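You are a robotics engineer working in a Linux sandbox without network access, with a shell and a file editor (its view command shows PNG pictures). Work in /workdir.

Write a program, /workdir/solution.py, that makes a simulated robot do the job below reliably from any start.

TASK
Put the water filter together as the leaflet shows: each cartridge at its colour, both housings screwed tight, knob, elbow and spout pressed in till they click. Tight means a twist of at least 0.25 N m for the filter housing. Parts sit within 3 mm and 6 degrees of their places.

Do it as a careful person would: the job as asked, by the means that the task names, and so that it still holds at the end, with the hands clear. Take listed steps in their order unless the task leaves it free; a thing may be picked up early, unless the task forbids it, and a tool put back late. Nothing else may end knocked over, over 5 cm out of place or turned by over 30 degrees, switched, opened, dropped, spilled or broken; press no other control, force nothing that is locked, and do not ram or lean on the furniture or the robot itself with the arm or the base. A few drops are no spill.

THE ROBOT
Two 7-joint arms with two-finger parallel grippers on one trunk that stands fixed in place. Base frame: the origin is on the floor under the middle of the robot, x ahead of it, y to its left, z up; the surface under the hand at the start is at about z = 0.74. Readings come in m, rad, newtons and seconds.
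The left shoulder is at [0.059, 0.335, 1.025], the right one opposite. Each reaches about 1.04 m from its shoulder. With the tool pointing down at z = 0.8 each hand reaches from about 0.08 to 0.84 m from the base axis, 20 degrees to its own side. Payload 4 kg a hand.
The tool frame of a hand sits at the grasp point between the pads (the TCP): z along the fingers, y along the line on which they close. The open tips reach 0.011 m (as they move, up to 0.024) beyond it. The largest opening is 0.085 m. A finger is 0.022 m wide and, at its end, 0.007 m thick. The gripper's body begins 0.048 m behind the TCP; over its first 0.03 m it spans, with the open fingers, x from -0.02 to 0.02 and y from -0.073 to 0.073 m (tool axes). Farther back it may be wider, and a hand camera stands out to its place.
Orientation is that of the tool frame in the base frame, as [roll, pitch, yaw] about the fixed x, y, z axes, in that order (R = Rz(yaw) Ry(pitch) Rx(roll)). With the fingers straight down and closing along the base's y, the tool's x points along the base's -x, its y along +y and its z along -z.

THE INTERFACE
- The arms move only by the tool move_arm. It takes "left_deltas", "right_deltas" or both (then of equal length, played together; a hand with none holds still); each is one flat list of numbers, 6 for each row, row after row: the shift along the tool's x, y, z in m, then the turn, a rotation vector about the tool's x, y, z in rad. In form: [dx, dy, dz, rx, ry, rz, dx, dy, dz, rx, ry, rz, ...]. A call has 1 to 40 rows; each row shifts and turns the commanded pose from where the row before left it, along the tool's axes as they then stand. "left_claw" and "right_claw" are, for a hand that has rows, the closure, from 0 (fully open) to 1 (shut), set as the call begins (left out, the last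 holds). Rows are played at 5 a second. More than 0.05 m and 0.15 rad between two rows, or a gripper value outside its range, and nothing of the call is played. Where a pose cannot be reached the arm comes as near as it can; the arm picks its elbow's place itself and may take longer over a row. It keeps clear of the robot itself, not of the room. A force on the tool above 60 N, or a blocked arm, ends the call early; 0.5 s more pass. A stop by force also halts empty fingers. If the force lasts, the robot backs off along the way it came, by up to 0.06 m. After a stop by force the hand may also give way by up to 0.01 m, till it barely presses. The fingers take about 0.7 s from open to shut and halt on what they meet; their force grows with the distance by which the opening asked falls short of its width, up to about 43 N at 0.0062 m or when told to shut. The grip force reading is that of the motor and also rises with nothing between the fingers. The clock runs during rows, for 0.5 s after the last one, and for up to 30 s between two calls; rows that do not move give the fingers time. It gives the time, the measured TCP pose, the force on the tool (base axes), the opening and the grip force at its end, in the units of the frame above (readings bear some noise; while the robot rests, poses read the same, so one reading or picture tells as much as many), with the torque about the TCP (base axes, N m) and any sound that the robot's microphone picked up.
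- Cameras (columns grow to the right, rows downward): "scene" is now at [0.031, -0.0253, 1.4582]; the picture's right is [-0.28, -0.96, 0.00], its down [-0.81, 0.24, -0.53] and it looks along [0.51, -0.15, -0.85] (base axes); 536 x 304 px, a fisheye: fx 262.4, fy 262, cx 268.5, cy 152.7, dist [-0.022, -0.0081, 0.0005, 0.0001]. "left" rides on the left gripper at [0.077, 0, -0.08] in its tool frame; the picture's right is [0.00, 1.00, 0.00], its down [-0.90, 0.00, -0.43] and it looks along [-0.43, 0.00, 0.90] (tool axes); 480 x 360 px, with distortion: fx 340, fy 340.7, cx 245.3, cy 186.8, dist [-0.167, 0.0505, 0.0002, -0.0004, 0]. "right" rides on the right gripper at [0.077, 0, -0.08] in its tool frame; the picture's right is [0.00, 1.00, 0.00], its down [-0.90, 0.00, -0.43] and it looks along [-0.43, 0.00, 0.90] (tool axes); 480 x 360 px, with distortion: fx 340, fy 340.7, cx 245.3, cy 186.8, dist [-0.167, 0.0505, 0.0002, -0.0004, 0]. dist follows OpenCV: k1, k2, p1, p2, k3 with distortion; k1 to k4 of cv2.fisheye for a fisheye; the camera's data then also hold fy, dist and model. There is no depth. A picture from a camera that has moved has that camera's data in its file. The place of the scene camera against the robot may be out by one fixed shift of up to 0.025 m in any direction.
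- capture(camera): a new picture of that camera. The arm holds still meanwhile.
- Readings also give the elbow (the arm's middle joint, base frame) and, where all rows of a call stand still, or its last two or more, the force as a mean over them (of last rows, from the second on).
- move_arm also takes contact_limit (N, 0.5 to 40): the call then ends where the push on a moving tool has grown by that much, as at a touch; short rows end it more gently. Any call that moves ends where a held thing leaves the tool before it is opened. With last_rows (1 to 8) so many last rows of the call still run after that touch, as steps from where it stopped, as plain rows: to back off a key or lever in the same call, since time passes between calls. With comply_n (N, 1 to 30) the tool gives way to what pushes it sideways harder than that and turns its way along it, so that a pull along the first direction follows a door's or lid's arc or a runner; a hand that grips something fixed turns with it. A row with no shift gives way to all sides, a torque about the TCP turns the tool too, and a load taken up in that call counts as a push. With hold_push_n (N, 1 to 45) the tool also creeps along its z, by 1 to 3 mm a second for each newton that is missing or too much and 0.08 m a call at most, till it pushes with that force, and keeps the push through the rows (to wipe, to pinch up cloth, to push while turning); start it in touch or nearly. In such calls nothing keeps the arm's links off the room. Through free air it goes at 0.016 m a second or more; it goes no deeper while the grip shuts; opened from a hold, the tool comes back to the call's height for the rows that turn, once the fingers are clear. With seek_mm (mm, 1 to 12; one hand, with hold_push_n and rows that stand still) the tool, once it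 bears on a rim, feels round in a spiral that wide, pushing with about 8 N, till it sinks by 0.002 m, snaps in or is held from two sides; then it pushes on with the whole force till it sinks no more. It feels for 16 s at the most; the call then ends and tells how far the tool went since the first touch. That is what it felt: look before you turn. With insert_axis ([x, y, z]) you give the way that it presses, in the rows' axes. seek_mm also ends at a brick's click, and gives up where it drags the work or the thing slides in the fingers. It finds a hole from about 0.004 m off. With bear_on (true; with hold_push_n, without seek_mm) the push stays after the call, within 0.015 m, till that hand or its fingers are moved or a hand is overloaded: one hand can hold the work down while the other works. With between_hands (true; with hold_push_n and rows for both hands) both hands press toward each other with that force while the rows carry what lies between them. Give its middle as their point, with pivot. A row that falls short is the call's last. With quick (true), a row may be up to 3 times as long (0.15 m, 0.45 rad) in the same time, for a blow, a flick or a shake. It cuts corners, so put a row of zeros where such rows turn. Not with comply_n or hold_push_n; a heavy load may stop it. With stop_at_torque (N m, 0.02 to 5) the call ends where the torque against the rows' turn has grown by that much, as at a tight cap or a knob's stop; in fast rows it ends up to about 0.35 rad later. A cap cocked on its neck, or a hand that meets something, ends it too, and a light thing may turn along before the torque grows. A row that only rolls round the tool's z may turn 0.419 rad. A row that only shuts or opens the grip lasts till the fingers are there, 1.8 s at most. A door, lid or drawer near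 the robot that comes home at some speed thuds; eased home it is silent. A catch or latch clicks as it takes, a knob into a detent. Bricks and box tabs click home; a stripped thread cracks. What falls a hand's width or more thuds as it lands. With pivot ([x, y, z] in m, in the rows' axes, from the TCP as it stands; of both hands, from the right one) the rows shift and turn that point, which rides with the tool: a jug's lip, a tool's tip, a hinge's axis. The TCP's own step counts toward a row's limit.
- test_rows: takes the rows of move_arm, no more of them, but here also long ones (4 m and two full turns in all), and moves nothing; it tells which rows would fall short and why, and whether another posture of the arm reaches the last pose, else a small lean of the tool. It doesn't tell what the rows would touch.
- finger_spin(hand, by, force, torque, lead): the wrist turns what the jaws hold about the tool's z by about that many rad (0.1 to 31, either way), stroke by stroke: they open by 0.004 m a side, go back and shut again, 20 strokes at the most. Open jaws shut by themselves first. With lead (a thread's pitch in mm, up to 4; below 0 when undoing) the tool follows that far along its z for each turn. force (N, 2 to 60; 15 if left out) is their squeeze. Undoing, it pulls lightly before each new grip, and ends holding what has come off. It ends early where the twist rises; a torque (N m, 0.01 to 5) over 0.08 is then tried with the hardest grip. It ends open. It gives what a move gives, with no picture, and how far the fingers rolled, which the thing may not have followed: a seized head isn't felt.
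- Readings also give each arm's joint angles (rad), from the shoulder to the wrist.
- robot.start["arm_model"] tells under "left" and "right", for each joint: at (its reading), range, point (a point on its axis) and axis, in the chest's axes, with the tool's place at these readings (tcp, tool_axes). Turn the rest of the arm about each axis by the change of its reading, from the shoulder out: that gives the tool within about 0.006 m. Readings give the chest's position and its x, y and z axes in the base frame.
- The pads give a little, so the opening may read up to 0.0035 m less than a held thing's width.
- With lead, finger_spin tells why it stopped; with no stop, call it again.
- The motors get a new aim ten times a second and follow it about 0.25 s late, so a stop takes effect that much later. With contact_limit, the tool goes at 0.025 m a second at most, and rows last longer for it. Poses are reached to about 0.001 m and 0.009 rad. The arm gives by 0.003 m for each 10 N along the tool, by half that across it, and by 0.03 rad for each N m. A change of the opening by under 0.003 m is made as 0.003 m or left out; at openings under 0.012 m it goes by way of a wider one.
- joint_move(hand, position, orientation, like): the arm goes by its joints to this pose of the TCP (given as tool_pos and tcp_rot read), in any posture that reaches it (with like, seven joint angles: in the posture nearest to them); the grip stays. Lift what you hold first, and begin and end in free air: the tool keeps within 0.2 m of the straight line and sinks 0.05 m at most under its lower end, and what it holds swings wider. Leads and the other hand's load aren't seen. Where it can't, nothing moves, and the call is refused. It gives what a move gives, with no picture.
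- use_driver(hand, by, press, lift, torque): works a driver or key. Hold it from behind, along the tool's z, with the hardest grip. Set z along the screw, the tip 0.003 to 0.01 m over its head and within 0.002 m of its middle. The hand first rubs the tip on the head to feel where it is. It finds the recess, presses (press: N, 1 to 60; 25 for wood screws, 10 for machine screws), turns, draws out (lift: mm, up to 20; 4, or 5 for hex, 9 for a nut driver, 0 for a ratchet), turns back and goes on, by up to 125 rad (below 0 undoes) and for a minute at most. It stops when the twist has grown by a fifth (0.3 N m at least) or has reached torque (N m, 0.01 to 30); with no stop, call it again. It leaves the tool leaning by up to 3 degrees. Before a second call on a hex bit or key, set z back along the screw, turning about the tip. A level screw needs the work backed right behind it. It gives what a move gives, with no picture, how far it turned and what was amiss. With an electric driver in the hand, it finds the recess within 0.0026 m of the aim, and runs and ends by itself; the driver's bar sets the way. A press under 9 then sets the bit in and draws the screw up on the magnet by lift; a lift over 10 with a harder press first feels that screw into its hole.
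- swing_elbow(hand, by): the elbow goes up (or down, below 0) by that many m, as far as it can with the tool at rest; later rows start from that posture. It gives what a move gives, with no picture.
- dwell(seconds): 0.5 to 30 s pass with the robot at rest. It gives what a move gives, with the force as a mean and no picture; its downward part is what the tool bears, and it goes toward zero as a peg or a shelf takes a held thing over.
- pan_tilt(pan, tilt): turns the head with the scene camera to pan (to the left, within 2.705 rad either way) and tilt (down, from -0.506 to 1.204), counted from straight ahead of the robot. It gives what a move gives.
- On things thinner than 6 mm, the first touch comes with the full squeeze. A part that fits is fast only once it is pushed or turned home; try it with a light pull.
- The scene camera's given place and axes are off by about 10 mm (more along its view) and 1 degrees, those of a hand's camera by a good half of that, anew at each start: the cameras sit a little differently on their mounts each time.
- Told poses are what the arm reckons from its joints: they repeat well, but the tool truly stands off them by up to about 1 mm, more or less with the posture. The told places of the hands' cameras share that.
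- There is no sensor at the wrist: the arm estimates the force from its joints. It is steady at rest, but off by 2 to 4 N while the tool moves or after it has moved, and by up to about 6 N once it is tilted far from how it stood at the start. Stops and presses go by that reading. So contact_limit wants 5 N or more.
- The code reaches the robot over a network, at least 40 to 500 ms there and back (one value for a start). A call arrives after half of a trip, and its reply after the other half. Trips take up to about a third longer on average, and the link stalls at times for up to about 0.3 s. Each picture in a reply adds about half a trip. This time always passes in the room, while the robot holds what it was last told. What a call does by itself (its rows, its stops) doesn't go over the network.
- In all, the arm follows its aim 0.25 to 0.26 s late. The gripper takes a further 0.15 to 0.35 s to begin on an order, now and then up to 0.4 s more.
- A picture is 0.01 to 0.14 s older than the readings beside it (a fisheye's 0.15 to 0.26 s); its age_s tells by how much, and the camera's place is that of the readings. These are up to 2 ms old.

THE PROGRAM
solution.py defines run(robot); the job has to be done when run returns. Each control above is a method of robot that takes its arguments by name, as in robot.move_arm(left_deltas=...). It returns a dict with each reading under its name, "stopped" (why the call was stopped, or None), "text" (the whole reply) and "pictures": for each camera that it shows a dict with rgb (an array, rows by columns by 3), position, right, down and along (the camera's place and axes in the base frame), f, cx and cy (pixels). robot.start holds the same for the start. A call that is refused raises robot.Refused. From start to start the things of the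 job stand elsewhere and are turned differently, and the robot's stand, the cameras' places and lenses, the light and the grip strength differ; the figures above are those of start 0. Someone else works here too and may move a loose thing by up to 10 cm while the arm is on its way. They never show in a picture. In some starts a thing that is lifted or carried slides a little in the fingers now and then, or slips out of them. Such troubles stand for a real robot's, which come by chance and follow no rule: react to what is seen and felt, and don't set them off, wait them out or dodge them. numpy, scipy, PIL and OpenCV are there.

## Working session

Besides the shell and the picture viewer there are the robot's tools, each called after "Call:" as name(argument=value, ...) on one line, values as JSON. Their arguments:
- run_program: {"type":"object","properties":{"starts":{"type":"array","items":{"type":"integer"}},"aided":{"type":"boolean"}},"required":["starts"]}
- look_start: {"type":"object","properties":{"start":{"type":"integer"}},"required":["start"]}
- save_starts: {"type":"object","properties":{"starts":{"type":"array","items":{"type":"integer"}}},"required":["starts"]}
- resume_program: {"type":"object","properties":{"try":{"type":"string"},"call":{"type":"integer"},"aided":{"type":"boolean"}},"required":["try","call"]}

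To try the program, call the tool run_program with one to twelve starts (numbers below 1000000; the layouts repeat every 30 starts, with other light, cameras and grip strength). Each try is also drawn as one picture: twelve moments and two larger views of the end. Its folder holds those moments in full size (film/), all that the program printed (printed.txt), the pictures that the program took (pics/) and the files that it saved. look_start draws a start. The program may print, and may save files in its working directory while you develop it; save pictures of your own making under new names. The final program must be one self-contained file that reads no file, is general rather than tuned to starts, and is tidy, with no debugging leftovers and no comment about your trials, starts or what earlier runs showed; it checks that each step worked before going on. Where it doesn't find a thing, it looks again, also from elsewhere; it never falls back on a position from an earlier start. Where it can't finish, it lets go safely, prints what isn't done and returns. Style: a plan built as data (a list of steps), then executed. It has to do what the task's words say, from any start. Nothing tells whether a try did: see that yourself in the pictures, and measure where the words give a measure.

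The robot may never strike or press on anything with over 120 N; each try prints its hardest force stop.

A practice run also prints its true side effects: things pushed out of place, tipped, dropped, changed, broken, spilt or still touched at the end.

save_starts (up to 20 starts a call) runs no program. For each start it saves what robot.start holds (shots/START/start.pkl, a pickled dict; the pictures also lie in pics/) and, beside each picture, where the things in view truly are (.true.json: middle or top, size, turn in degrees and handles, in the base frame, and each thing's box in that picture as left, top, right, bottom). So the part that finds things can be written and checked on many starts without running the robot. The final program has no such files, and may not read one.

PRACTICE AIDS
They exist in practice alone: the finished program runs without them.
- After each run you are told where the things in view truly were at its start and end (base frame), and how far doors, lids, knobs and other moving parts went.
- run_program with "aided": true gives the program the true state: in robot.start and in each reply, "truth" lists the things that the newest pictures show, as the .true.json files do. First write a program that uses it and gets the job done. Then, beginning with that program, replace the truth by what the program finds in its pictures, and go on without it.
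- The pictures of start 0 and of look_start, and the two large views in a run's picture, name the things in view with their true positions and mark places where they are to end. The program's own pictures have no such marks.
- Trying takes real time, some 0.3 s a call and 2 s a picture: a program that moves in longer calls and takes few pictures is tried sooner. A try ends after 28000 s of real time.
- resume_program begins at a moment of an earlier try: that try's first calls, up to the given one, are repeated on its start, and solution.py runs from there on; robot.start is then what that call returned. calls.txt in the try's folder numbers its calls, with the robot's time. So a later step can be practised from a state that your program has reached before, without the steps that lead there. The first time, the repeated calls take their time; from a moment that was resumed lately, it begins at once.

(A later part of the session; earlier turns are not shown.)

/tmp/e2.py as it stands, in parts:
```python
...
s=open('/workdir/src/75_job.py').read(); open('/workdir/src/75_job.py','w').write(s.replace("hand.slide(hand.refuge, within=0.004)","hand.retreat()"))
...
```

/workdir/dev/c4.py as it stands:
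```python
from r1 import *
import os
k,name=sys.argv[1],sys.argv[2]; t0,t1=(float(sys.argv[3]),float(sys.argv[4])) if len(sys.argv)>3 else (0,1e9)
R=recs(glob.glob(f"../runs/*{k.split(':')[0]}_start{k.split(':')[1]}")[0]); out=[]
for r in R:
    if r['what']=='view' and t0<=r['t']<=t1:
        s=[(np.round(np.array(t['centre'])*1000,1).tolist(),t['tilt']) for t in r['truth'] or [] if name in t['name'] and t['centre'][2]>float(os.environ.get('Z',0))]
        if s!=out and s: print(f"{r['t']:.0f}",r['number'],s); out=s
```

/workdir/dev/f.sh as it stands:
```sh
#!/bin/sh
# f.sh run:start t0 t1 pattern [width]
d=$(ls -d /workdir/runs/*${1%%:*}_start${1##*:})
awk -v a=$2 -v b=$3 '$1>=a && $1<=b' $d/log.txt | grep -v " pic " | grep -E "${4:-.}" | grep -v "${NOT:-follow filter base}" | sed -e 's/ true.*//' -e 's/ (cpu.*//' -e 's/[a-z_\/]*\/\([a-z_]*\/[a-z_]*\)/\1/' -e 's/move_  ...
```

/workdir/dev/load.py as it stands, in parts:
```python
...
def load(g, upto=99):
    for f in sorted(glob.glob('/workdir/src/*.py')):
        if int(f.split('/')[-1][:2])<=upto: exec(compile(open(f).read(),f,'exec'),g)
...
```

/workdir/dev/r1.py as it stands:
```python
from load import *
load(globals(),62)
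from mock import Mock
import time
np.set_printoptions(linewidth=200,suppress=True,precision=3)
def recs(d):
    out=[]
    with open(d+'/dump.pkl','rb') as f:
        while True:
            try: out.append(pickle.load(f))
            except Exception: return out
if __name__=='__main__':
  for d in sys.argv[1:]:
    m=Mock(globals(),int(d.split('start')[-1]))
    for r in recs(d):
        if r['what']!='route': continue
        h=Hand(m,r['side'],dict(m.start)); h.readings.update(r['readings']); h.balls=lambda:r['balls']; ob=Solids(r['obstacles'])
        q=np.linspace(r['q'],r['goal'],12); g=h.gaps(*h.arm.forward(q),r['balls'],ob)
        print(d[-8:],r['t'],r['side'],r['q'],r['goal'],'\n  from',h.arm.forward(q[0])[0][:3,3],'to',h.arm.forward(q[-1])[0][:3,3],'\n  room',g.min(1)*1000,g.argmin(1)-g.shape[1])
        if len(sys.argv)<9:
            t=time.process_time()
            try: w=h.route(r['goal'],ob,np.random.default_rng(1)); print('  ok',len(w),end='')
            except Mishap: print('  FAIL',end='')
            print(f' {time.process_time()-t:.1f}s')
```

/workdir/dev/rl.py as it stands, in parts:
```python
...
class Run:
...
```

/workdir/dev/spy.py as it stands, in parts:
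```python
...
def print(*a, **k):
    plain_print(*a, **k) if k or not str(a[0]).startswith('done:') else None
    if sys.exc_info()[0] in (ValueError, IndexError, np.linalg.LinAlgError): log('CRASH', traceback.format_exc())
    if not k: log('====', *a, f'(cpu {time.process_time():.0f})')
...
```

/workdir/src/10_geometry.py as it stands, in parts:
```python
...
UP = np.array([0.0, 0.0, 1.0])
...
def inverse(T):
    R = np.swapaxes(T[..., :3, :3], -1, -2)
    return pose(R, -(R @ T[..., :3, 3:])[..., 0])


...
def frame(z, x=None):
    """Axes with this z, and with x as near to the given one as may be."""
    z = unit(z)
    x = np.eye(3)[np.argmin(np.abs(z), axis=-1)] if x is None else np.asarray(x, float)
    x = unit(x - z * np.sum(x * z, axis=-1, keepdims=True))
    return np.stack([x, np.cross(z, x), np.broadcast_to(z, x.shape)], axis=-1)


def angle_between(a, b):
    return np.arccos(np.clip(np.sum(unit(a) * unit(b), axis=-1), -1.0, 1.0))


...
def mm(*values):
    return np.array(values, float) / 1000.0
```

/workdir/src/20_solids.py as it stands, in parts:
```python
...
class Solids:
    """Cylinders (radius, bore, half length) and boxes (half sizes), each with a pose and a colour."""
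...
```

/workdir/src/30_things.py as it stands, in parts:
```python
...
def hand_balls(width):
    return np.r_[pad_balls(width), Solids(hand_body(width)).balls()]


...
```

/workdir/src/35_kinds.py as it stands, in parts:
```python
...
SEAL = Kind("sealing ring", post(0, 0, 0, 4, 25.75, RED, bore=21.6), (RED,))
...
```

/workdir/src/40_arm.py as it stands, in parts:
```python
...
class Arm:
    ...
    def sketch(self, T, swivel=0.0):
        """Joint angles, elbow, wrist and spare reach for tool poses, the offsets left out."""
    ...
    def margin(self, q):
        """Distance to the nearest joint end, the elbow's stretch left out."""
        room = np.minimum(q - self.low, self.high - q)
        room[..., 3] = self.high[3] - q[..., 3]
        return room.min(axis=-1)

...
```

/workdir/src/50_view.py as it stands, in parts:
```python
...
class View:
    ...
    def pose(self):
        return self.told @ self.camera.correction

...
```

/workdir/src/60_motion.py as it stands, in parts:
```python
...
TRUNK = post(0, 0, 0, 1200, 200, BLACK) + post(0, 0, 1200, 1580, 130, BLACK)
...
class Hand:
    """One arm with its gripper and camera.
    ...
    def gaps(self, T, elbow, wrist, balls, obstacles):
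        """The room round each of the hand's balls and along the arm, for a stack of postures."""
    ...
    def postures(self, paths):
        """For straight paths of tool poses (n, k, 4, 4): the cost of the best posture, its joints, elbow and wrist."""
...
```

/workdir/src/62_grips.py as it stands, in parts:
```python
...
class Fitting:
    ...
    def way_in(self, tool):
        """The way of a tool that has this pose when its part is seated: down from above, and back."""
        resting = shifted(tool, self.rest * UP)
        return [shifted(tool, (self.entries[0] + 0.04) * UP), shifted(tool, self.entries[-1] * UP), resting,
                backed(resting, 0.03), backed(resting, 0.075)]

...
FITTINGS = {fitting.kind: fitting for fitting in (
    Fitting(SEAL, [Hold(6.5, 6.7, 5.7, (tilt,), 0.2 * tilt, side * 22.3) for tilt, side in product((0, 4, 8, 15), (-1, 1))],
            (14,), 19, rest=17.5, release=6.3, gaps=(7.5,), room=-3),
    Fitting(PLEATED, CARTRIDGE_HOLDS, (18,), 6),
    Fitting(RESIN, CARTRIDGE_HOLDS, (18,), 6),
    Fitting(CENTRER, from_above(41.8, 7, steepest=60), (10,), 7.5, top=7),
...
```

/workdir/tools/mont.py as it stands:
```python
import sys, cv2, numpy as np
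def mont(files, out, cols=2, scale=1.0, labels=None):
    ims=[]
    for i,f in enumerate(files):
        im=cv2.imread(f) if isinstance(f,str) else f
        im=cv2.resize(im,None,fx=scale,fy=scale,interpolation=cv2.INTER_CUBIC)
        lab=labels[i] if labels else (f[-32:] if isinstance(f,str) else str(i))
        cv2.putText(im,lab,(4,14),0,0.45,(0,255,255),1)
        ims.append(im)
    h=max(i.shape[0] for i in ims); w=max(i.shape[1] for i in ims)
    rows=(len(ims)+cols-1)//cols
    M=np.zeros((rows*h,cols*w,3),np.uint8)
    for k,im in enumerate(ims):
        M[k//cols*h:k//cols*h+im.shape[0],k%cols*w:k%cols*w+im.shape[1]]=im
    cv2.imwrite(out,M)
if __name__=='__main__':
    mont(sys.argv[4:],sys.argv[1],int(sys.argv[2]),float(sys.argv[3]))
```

View /workdir/v/a.png

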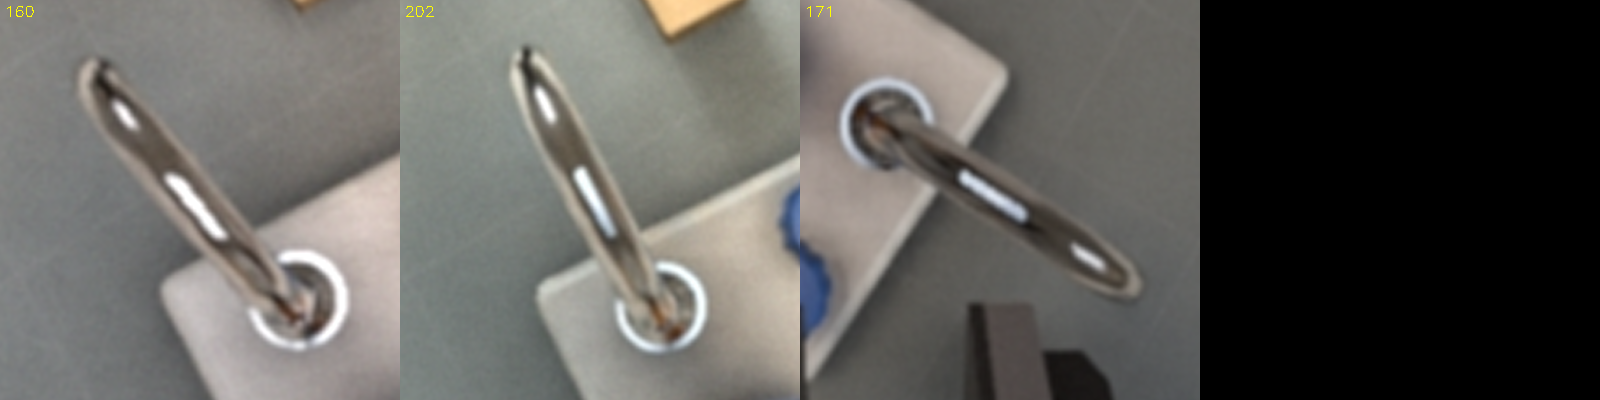

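```bash
cd /workdir/dev; export OMP_NUM_THREADS=1 OPENBLAS_NUM_THREADS=1
./f.sh 019:207 128 305 "sealing|shut|====" 150 | grep -v "find "; ./f.sh 019:188 150 311 "mg|shut|====" 150; ./f.sh 019:186 181 292 "mg|shut|====" 150
```

```text
 135.3 sealing ring locate [17] share 1 n 159 moved 1.0 -0.7 -0.5 2.2deg ERR 1.8 -1.1 -0.1 tilt 2.2/0
 139.0 sealing ring locate [17, 18] share 0.85 n 277 moved -0.3 -0.1 0.3 2.9deg ERR 1.5 -1.2 0.2 tilt 0.7/0
 142.8 # 42 close_in/shut L 1 left_claw=1 | p -254.5 -131.0 42.0 | F -1.6 -0.4 2.5 | w 6.8 g46 
 153.9 sealing ring mg [19, 20] share 0.67 n 175 moved -1.3 -1.3 3.4 2.8deg ERR -1.1 -1.3 -0.6 tilt 3.0/2
 153.9 ==== sealing ring round the white boss: the sealing ring has shifted in the fingers
 175.1 sealing ring set_down [21] share 1 n 160 moved 0.5 -1.6 -2.8 3.0deg ERR 1.6 1.1 -0.5 tilt 2.5/0
 179.3 sealing ring locate [22] share 1 n 154 moved -0.2 1.8 -0.8 0.3deg ERR 0.6 1.4 -0.2 tilt 0.3/0
 183.1 sealing ring locate [22, 23] share 0.98 n 312 moved -0.1 -0.2 -0.0 0.6deg ERR 0.5 1.2 -0.2 tilt 0.4/0
 187.1 # 61 close_in/shut L 1 left_claw=1 | p -163.3 -88.8 43.0 | F -2.0 1.1 5.7 | w 6.5 g46 
 199.6 sealing ring mg [24, 25] share 0.68 n 183 moved -0.9 -1.1 1.7 3.1deg ERR -0.6 -1.2 -0.7 tilt 3.2/2
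 199.6 ==== sealing ring round the white boss: the sealing ring has shifted in the fingers
 214.2 sealing ring set_down [26] share 0.90 n 149 moved -0.2 0.8 0.3 1.1deg ERR 0.6 -2.1 0.4 tilt 1.3/0
 220.7 sealing ring locate [27] share 1 n 158 moved -1.8 20.9 0.2 1.8deg ERR -0.3 -1.0 -0.4 tilt 1.6/0
 220.7 ==== sealing ring round the white boss: the sealing ring is not where it was
 224.8 sealing ring locate [28] share 1 n 161 moved 0.2 -0.4 0.1 2.0deg ERR -0.1 -1.4 -0.3 tilt 1.7/0
 228.5 sealing ring locate [28, 29] share 0.87 n 278 moved -0.0 0.2 1.2 3.0deg ERR -0.1 -1.1 0.9 tilt 1.4/0
 232.5 # 82 close_in/shut L 1 left_claw=1 | p -71.8 -113.4 38.3 | F -1.2 -1.8 3.6 | w 6.8 g46 
 240.9 sealing ring mg [30, 31] share 0.70 n 195 moved -1.6 -1.9 -0.8 1.8deg ERR -0.1 -1.9 -1.1 tilt 1.8/2
 240.9 ==== sealing ring round the white boss: the sealing ring has shifted in the fingers
 251.5 sealing ring mg [32, 33] share 0.69 n 193 moved 0.2 0.1 0.8 0.7deg ERR -0.4 -0.9 0.1 tilt 0.6/1
 255.3 sealing ring mg [34, 35] share 0.72 n 204 moved 0.3 0.3 0.2 0.9deg ERR -0.1 -1.3 0.1 tilt 1.2/1
 255.3 ==== sealing ring round the white boss: the sealing ring has shifted in the fingers
 271.4 sealing ring set_down [36] share 0.94 n 166 moved -0.1 -0.6 -0.6 1.1deg ERR 0.2 -0.5 -0.3 tilt 0.2/0
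 275.6 sealing ring locate [37] share 1 n 142 moved -0.3 0.6 -0.4 1.7deg ERR -0.2 0.0 -0.8 tilt 1.9/0
 279.3 sealing ring locate [37, 38] share 0.92 n 291 moved -0.1 0.2 1.0 3.2deg ERR -0.3 0.2 0.3 tilt 1.3/0
 283.2 # 109 close_in/shut L 1 left_claw=1 | p -18.0 -135.7 37.8 | F -0.9 1.2 4.6 | w 6.8 g46 
 295.3 sealing ring mg [39, 40] share 0.81 n 193 moved -1.8 1.3 -1.1 1.9deg ERR -0.6 0.8 -1.1 tilt 1.8/2
 299.2 sealing ring mg [41, 42] share 0.72 n 168 moved -0.1 0.0 0.5 1.7deg ERR -1.1 0.5 -0.8 tilt 1.8/1
 304.7 sealing ring inspect [43, 44] share 0.99 n 148 moved -0.3 0.2 -14.6 1.2deg ERR -0.6 -0.6 -0.1 tilt 1.3/0
 304.7 sealing ring inspect [43, 44] share 0.99 n 140 moved -0.3 0.5 -0.7 1.1deg ERR -0.5 -0.5 -0.2 tilt 1.0/0
 304.7 ==== done: sealing ring round the white boss
 176.7 # 42 close_in/shut L 1 left_claw=1 | p -252.6 -132.1 42.9 | F 0.7 -1.9 0.6 | w 6.5 g44 
 188.3 ==== sealing ring round the white boss: the sealing ring has shifted in the fingers
 229.0 # 61 close_in/shut L 1 left_claw=1 | p -177.5 -130.3 43.3 | F 3.8 -1.5 4.0 | w 6.8 g44 
 239.4 ==== sealing ring round the white boss: the sealing ring has shifted in the fingers
 277.2 # 79 close_in/shut L 1 left_claw=1 | p -20.7 -96.8 37.6 | F 0.0 -1.8 2.4 | w 6.8 g44 
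 310.6 ==== done: sealing ring round the white boss
 181.9 ==== done: sealing ring round the white boss
 199.4 # 68 close_in/shut R 1 right_claw=1 | p -157.9 -91.9 41.5 | F 1.4 -2.5 4.6 | w 6.9 g44 
 209.0 ==== sealing ring round the orange boss: the sealing ring has shifted in the fingers
 248.2 # 90 close_in/shut L 1 left_claw=1 | p -226.2 86.3 36.7 | F -1.1 -0.6 3.3 | w 6.9 g43 
 291.6 ==== done: sealing ring round the orange boss
```

```bash
cd /workdir/dev; export OMP_NUM_THREADS=1 OPENBLAS_NUM_THREADS=1; cat dev/load.py 2>/dev/null || cat load.py; cat > c7.py <<'E'
from rl import *
class Rob: pass
for run,k,views in (('019:207',27,(20,25,31,35,40)),('019:188',8,None),('019:186',6,None)):
    R=Run(run); r=Rob(); r.start=pickle.load(open(f'/workdir/shots/{k}/start.pkl','rb')); rd=dict(r.start); H={s:Hand(r,s,rd) for s in ('left','right')}
    for f in R.follows:
        if 'sealing' in f['kind'] and 'line_up' in f['where']:
            v=R.views[f['views'][0][0]]; h=H[v['side']]; B=[g for g in R.follows if g['kind']=='filter base' and g['t']<=f['t']][-1]['out']
            seat=min((B@pose(p=mm(x,12,44)) for x in (-45,45)),key=lambda s:np.linalg.norm(s[:3,3]-f['out'][:3,3]))
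            seat=pose(frame(seat[:3,2],f['out'][:3,0]),seat[:3,3]); tool=seat@inverse(f['out'])@v['tool']; way=np.array([FITTINGS[SEAL].way_in(tool)])
            q,e,w,sp=h.arm.sketch(way,h.outward*.45); c,_,e,w=h.postures(way)
            g=h.gaps(way,e,w,hand_balls(.0068),Solids(TRUNK+f['others'])).min(axis=-1)
            print(run,f['views'][-1][0],'spare',np.round(sp[0]*1000),'margin',np.round(h.arm.margin(q).min(),2),'cost',np.round(c,2),'gaps',np.round(g[0]*1000,1),'tool tilt',round(np.degrees(angle_between(tool[:3,2],-UP)),1))
E
python3 c7.py
```

```text
import glob, pickle, numpy as np, cv2, sys
sys.path.insert(0,'/workdir/tools')
from mont import mont
def load(g, upto=99):
    for f in sorted(glob.glob('/workdir/src/*.py')):
        if int(f.split('/')[-1][:2])<=upto: exec(compile(open(f).read(),f,'exec'),g)
def overlay(view, matches, scale=2, rgb=None):
    im=cv2.resize(np.clip(view.rgb if rgb is None else rgb,0,255).astype(np.uint8)[...,::-1],None,fx=scale,fy=scale,interpolation=cv2.INTER_CUBIC)
    for m in matches:
        for t,o,n,s in zip(m.targets,m.offsets,m.normals,m.sure):
            p=(t-o*n+0.5)*scale-0.5
            cv2.circle(im,tuple(np.round(p*8).astype(int)),8,(0,255,0) if abs(o)<1 and s>0.3 else (0,0,255),-1,cv2.LINE_AA,3)
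    return im
019:207 20 spare [ 4. 10. 10.  5. -4.] margin 0.26 cost [inf] gaps [24.1  0.6  2.7 17.7 36. ] tool tilt 4.9
019:207 25 spare [ -3.   4.   4.  -1. -11.] margin 0.24 cost [inf] gaps [25.9  2.5  2.8 19.4 36. ] tool tilt 3.7
019:207 31 spare [14. 21. 20. 16.  9.] margin 0.42 cost [0.73] gaps [27.8  3.3  3.3 21.9 36. ] tool tilt 5.4
019:207 33 spare [15. 22. 22. 18. 11.] margin 0.47 cost [0.65] gaps [26.5  3.2  3.3 20.7 36. ] tool tilt 5.1
019:207 35 spare [10. 17. 17. 13.  6.] margin 0.4 cost [inf] gaps [25.9  2.5  2.5 20.1 36. ] tool tilt 4.1
019:207 40 spare [20. 27. 27. 24. 18.] margin 0.53 cost [0.54] gaps [25.9  0.1  0.1 20.2 36. ] tool tilt 5.9
019:207 42 spare [15. 22. 21. 18. 11.] margin 0.47 cost [0.7] gaps [24.9  0.4  0.4 19.4 36. ] tool tilt 4.4
019:207 48 spare [31. 39. 38. 32. 21.] margin 0.45 cost [0.48] gaps [24.4  0.1  0.2 18.4 36. ] tool tilt 1.7
019:207 50 spare [40. 47. 47. 42. 32.] margin 0.54 cost [0.24] gaps [22.  -0.1  0.2 16.6 36. ] tool tilt 2.7
019:188 20 spare [10. 17. 17. 13.  5.] margin 0.39 cost [inf] gaps [24.6  1.6  1.6 18.7 36. ] tool tilt 3.9
019:188 25 spare [10. 17. 16. 13.  5.] margin 0.39 cost [inf] gaps [25.2  0.8  1.  18.8 36. ] tool tilt 5.9
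019:188 30 spare [15. 22. 21. 18. 10.] margin 0.44 cost [0.69] gaps [26.2  2.7  2.7 20.3 36. ] tool tilt 5.3
019:188 32 spare [15. 22. 22. 18. 10.] margin 0.44 cost [0.69] gaps [25.1  1.9  2.2 19.  36. ] tool tilt 5.8
019:188 38 spare [36. 44. 43. 38. 27.] margin 0.5 cost [0.45] gaps [23.5  0.9  1.6 17.8 36. ] tool tilt 0.6
019:188 40 spare [36. 43. 43. 37. 27.] margin 0.49 cost [0.46] gaps [22.7 -0.1  1.9 17.1 36. ] tool tilt 0.8
019:186 20 spare [49. 56. 56. 49. 37.] margin 0.51 cost [0.19] gaps [23.4 -1.2 -1.  16.9 36. ] tool tilt 2.3
019:186 22 spare [52. 59. 59. 52. 40.] margin 0.53 cost [0.13] gaps [23.1 -0.7 -0.5 16.8 36. ] tool tilt 2.0
019:186 28 spare [11. 18. 18. 14.  5.] margin 0.38 cost [inf] gaps [23.  -2.5 -2.3 16.7 36. ] tool tilt 3.5
019:186 33 spare [129. 138. 137. 131. 119.] margin 0.79 cost [0.13] gaps [23.5  0.4  0.4 17.6 36. ] tool tilt 0.4
019:186 35 spare [124. 132. 131. 125. 112.] margin 0.75 cost [0.13] gaps [23.2 -0.1 -0.1 17.1 36. ] tool tilt 0.8
```

```bash
cd /workdir/dev; export OMP_NUM_THREADS=1 OPENBLAS_NUM_THREADS=1; ./f.sh 019:183 125 220 "sealing|feel|shut|====" 135 | grep -v "find "; python3 c4.py 019:183 sealing 150 800 | cut -c1-100
```

```text
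 145.7 sealing ring locate [17] share 0.99 n 141 moved 0.3 0.5 -1.1 1.5deg ERR 0.1 0.1 -0.3 tilt 1.5/0
 150.1 # 39 feel R 14 c8 | p -256.3 -87.4 79.6 | F -0.4 -0.4 2.0 | w 21.6 g0 
 150.1 sealing ring locate [17, 18] share 0.93 n 257 moved 0.0 0.2 -0.4 1.5deg ERR 0.1 0.3 -0.7 tilt 0.6/0
 153.4 # 41 feel R 8 c8 | p -254.5 -87.7 42.1 | F -0.8 0.6 4.1 | w 21.6 g0 
 155.1 # 42 close_in/shut R 1 right_claw=1 | p -254.4 -87.9 41.3 | F -0.7 -0.5 2.5 | w 6.5 g43 
 164.0 sealing ring mg [19, 20] share 0.81 n 194 moved 0.3 0.6 4.3 2.6deg ERR 0.7 0.4 -0.1 tilt 2.4/2
 169.0 # 48 feel R 8 c8 | p -60.2 27.8 84.3 | F -1.0 0.2 0.1 | w 6.5 g43 
 169.0 sealing ring mg [21, 22] share 0.79 n 192 moved 0.1 -0.4 0.2 1.1deg ERR -0.0 0.2 0.0 tilt 1.0/0
 172.4 # 51 feel R 1 c8 | p -61.0 27.1 85.0 | F -1.1 0.2 0.0 | w 6.5 g43 
 173.5 # 52 feel R 1 c8 | p -60.7 26.6 81.9 | F -1.8 0.0 3.9 | w 6.5 g43 
 176.4 sealing ring inspect [23, 24] share 0.86 n 175 moved -8.0 -6.3 -6.4 25.1deg ERR -0.1 0.5 -0.8 tilt 23.9/23
 176.4 sealing ring inspect [23, 24] share 0.87 n 165 moved -7.3 -6.2 9.5 23.9deg ERR -0.1 0.4 -0.8 tilt 23.9/23
 176.4 ==== sealing ring round the white boss: the sealing ring is not home
 176.4 sealing ring inspect [25, 26] share 0.86 n 170 moved 0.0 -0.0 0.0 0.2deg ERR -0.1 0.5 -0.9 tilt 23.8/23
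 176.4 sealing ring inspect [25, 26] share 0.86 n 165 moved -7.3 -6.3 9.5 23.9deg ERR -0.1 0.5 -1.0 tilt 23.9/23
 205.0 sealing ring locate [27] share 0.85 n 115 moved -1.0 -1.1 -0.8 0.3deg ERR -1.1 -0.6 -1.8 tilt 24.2/23
 209.4 # 64 feel L 14 c8 | p -44.6 47.2 114.0 | F -1.1 0.7 2.7 | w 21.6 g0 
 209.4 sealing ring locate [27, 28] share 0.83 n 251 moved -0.1 -0.1 0.4 1.6deg ERR -1.2 -0.8 -1.3 tilt 24.1/23
 212.8 # 66 feel L 8 c8 | p -40.9 38.9 83.9 | F -1.2 -0.8 7.3 | w 21.6 g0 
 212.8 ==== sealing ring round the white boss: the left hand met something on its way to the sealing ring
150 18 [([749.0, -315.0, 761.0], 0), ([749.0, -230.0, 761.0], 0)]
164 19 [([627.0, -106.0, 844.0], 2), ([749.0, -230.0, 761.0], 0)]
169 21 [([627.0, -105.0, 804.0], 0), ([749.0, -230.0, 761.0], 0)]
176 23 [([613.0, -115.0, 796.0], 23), ([749.0, -230.0, 761.0], 0)]
209 28 [([613.0, -115.0, 796.0], 23)]
223 29 [([616.0, -112.0, 796.0], 23), ([749.0, -230.0, 761.0], 0)]
265 36 [([749.0, -230.0, 761.0], 0)]
269 37 [([616.0, -112.0, 796.0], 23), ([749.0, -230.0, 761.0], 0)]
393 51 [([624.0, -103.0, 796.0], 24), ([749.0, -230.0, 761.0], 0)]
434 57 [([623.0, -104.0, 796.0], 23), ([749.0, -230.0, 761.0], 0)]
469 60 [([616.0, -110.0, 796.0], 22), ([749.0, -230.0, 761.0], 0)]
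508 63 [([620.0, -108.0, 786.0], 0), ([749.0, -230.0, 761.0], 0)]
558 68 [([620.0, -108.0, 786.0], 0), ([622.0, -19.0, 843.0], 4)]
564 70 [([620.0, -108.0, 786.0], 0), ([623.0, -18.0, 804.0], 0)]
574 72 [([606.0, -107.0, 786.0], 0), ([617.0, -21.0, 796.0], 23)]
606 76 [([606.0, -107.0, 786.0], 0), ([608.0, -17.0, 793.0], 16)]
646 83 [([606.0, -107.0, 786.0], 0)]
659 86 [([606.0, -107.0, 786.0], 0), ([608.0, -17.0, 793.0], 16)]
767 98 [([606.0, -107.0, 786.0], 0), ([608.0, -17.0, 793.0], 15)]
790 101 [([606.0, -107.0, 786.0], 0), ([607.0, -17.0, 786.0], 0)]
```

```bash
cd /workdir/dev; export OMP_NUM_THREADS=1 OPENBLAS_NUM_THREADS=1; grep -E "# (5[0-5]) " ../runs/019_start183/log.txt | grep -v " pic " | cut -c1-170;  ./f.sh 019:183 555 600 "feel|jaws|slide|====" 150; python3 rl.py 019:183 sealing 22 sealing 24 sealing 71 sealing 73
```

```text
 172.4 # 51 insert/line_up/feel/play R move_ 1 contact_limit=8.00 | p -61.0 27.1 85.0 | F -1.1 0.2 0.0 | M 0.17 -0.29 -0.13 | w 6.5 g43  
 173.5 # 52 insert/lower/feel/play R move_ 1 contact_limit=8.00 | p -60.7 26.6 81.9 | F -1.8 0.0 3.9 | M 0.08 -0.26 -0.12 | w 6.5 g43  
 174.9 # 53 insert/let_go/jaws R move_ 1 right_claw=0.85 | p -62.8 28.7 82.3 | F -7.5 -3.6 6.2 | M 0.12 -0.34 -0.20 | w 12.0 g0  
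 176.4 # 54 let_go/retreat/slide/play R move_ 3  | p -60.4 23.0 155.1 | F -0.4 0.1 -0.6 | M -0.07 -0.14 -0.12 | w 12.7 g0  
 563.8 # 196 feel R 8 c8 | p 25.7 21.7 84.6 | F -1.8 0.0 -0.5 | w 6.8 g43 
 567.7 # 199 feel R 1 c8 | p 26.3 21.7 85.7 | F -1.7 -0.1 0.3 | w 6.8 g43 
 569.3 # 200 feel R 1 c8 | p 25.3 21.1 82.4 | F -1.8 0.3 -0.3 | w 6.8 g43 STOP 1
 571.1 # 201 let_go/jaws R 1 right_claw=0.85 | p 22.9 22.2 82.7 | F -5.1 -3.3 2.4 | w 12.5 g0 
 573.1 # 202 slide R 3 | p 23.9 26.8 102.9 | F -2.2 -1.0 -0.7 | w 12.7 g0 STOP 3
 573.1 ==== sealing ring round the orange boss: the right arm was stopped: stopped in row 3 (right hand): the arm was blocked (hand on something outsi
 587.3 # 207 take/jaws R 1 right_claw=0.75 | p 23.6 1.7 155.1 | F -1.1 0.3 0.3 | w 22.1 g0 
 594.7 # 210 feel R 14 c8 | p 7.8 -4.9 110.7 | F -2.4 -1.1 0.1 | w 22.1 g0 
 598.0 # 212 feel R 8 c8 | p 14.5 -0.5 78.7 | F -1.2 -1.7 3.3 | w 22.1 g0 
 599.5 ==== sealing ring round the orange boss: the right hand closed to 0 mm, not to 6 mm
```

View /workdir/v/a.png

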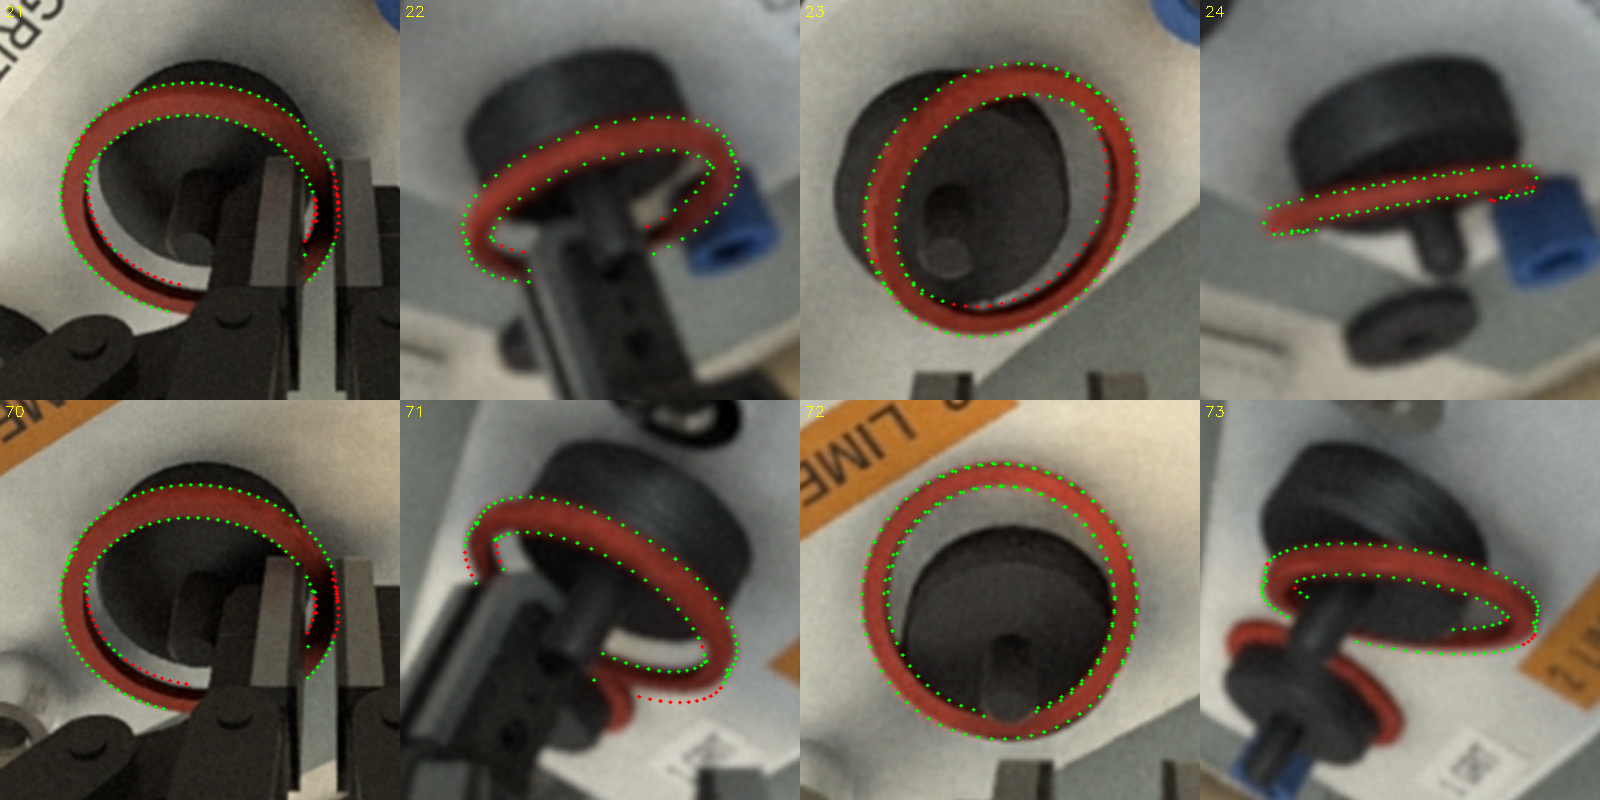

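```bash
cd /workdir/dev; export OMP_NUM_THREADS=1 OPENBLAS_NUM_THREADS=1; M=s/x/x/ ./f.sh 019:207 860 960 "housing|feel|screw" 150 | cut -c1-150 | head -40; python3 c4.py 019:207 housing 860 2100 | cut -c1-100;  ./f.sh 019:207 960 2100 "housing" 150
```

```text
 865.2 # 369 feel R 7 c8 | p 44.9 6.5 203.7 | F -1.7 0.1 -3.2 | M 0.11 -0.73 -0.18 | w 48.4 g45 
 877.4 filter housing mg [108, 109] share 0.65 n 170 moved -1.0 -1.8 1.8 1.3deg ERR -0.2 -1.7 0.6 tilt 1.3/1
 882.0 # 375 feel R 1 c8 | p 42.4 8.5 202.7 | F -2.5 -2.4 -2.9 | M 0.10 -0.60 0.10 | w 48.4 g45 
 886.4 # 376 feel R 19 c8 | p 42.2 8.1 111.3 | F -2.8 -1.2 -2.1 | M 0.06 -0.59 0.20 | w 48.4 g45 
 898.2 filter housing mg [111, 112] share 0.56 n 125 moved 1.4 1.1 -1.8 0.9deg ERR 1.2 -1.3 -1.0 tilt 0.7/1
 903.9 # 382 feel R 1 c8 | p 43.7 6.1 111.7 | F -1.3 -1.3 -3.2 | M 0.00 -0.63 0.12 | w 48.4 g44 
 905.2 # 383 feel R 3 c8 | p 43.5 7.0 102.8 | F -1.9 0.1 -4.7 | M -0.07 -0.78 -0.11 | w 48.4 g45 STOP 3
 924.8 filter housing inspect [114, 115] share 0.60 n 183 moved -0.4 0.9 1.3 0.2deg ERR 0.1 -2.8 0.4 tilt 0.2/0
 924.8 filter housing inspect [114, 115] share 0.61 n 185 moved -0.2 1.0 5.8 0.4deg ERR 0.1 -2.8 0.3 tilt 0.3/0
 936.7 # 393 reach_over/jaws R 1 right_claw=0.29 | p 29.7 -63.2 126.4 | F -2.7 -1.5 -1.4 | M -0.07 -0.48 0.19 | w 59.2 g0 
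 938.9 # 394 travel/swing R joint | p 81.6 -48.9 286.5 | F -2.0 0.2 -2.6 | M 0.04 -0.57 -0.02 | w 59.2 g0 
 942.4 # 395 travel/swing R joint | p 121.5 81.2 565.2 | F -3.1 0.1 -2.2 | M -0.31 -0.59 0.03 | w 59.2 g0 
 947.0 # 396 travel/swing R joint | p 46.4 11.8 212.3 | F -0.3 -0.1 0.0 | M 0.06 -0.17 -0.11 | w 59.2 g0 
 958.8 # 400 feel R 13 c8 | p 47.4 11.6 152.2 | F -0.4 -1.0 -0.1 | M 0.25 -0.14 0.01 | w 59.2 g0 
865 107 [([723.0, 6.0, 844.0], 0), ([723.0, -86.0, 950.0], 1)]
886 110 [([723.0, 6.0, 844.0], 0), ([723.0, -85.0, 858.0], 1)]
908 113 [([723.0, 6.0, 844.0], 0), ([723.0, -84.0, 850.0], 0)]
1162 118 [([723.0, 5.0, 844.0], 0), ([722.0, -85.0, 844.0], 0)]
1398 121 [([724.0, 5.0, 844.0], 0), ([722.0, -85.0, 844.0], 0)]
1634 124 [([724.0, 5.0, 844.0], 0), ([721.0, -85.0, 844.0], 0)]
1872 129 [([725.0, 4.0, 844.0], 0), ([720.0, -85.0, 844.0], 0)]
2034 132 [([725.0, 4.0, 844.0], 0), ([719.0, -85.0, 844.0], 0)]
1162.4 filter housing inspect [118, 119] share 0.64 n 239 moved 0.2 -0.4 -5.5 0.5deg ERR -0.0 0.3 -0.3 tilt 0.5/0
1162.4 filter housing inspect [118, 119] share 0.65 n 241 moved 0.1 0.5 0.3 0.5deg ERR 0.0 0.2 -0.4 tilt 0.5/0
1405.2 filter housing inspect [121, 122] share 0.65 n 237 moved 0.1 -0.0 0.0 0.0deg ERR -0.3 -0.1 -0.2 tilt 0.6/0
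1405.2 filter housing inspect [121, 122] share 0.65 n 238 moved 0.2 0.4 0.3 0.5deg ERR -0.3 -0.2 -0.2 tilt 0.6/0
1640.9 filter housing inspect [124, 125] share 0.64 n 233 moved -0.1 0.1 -0.0 0.1deg ERR -0.4 0.2 -0.5 tilt 0.5/0
1640.9 filter housing inspect [124, 125] share 0.64 n 233 moved 0.1 0.5 0.3 0.5deg ERR -0.4 0.2 -0.5 tilt 0.5/0
1640.9 ==== housing screwed over the resin cartridge: the filter housing is not home
1640.9 filter housing inspect [126, 127] share 0.63 n 231 moved 0.0 0.0 0.0 0.1deg ERR -0.5 -0.1 -0.3 tilt 0.5/0
1640.9 filter housing inspect [126, 127] share 0.63 n 232 moved 0.1 0.5 0.3 0.5deg ERR -0.4 -0.1 -0.3 tilt 0.5/0
1879.0 filter housing inspect [129, 130] share 0.65 n 234 moved 0.0 -0.0 0.1 0.1deg ERR -0.1 -0.4 -0.3 tilt 0.6/0
1879.0 filter housing inspect [129, 130] share 0.65 n 236 moved 0.2 0.5 0.4 0.6deg ERR -0.1 -0.4 -0.3 tilt 0.6/0
2041.0 filter housing inspect [132, 133] share 0.65 n 238 moved 0.0 -0.1 -0.3 0.1deg ERR 0.6 -0.5 -0.9 tilt 0.5/0
2041.0 filter housing inspect [132, 133] share 0.65 n 239 moved 0.2 0.5 0.1 0.5deg ERR 0.6 -0.5 -0.9 tilt 0.5/0
2041.0 ==== done: housing screwed over the resin cartridge
```

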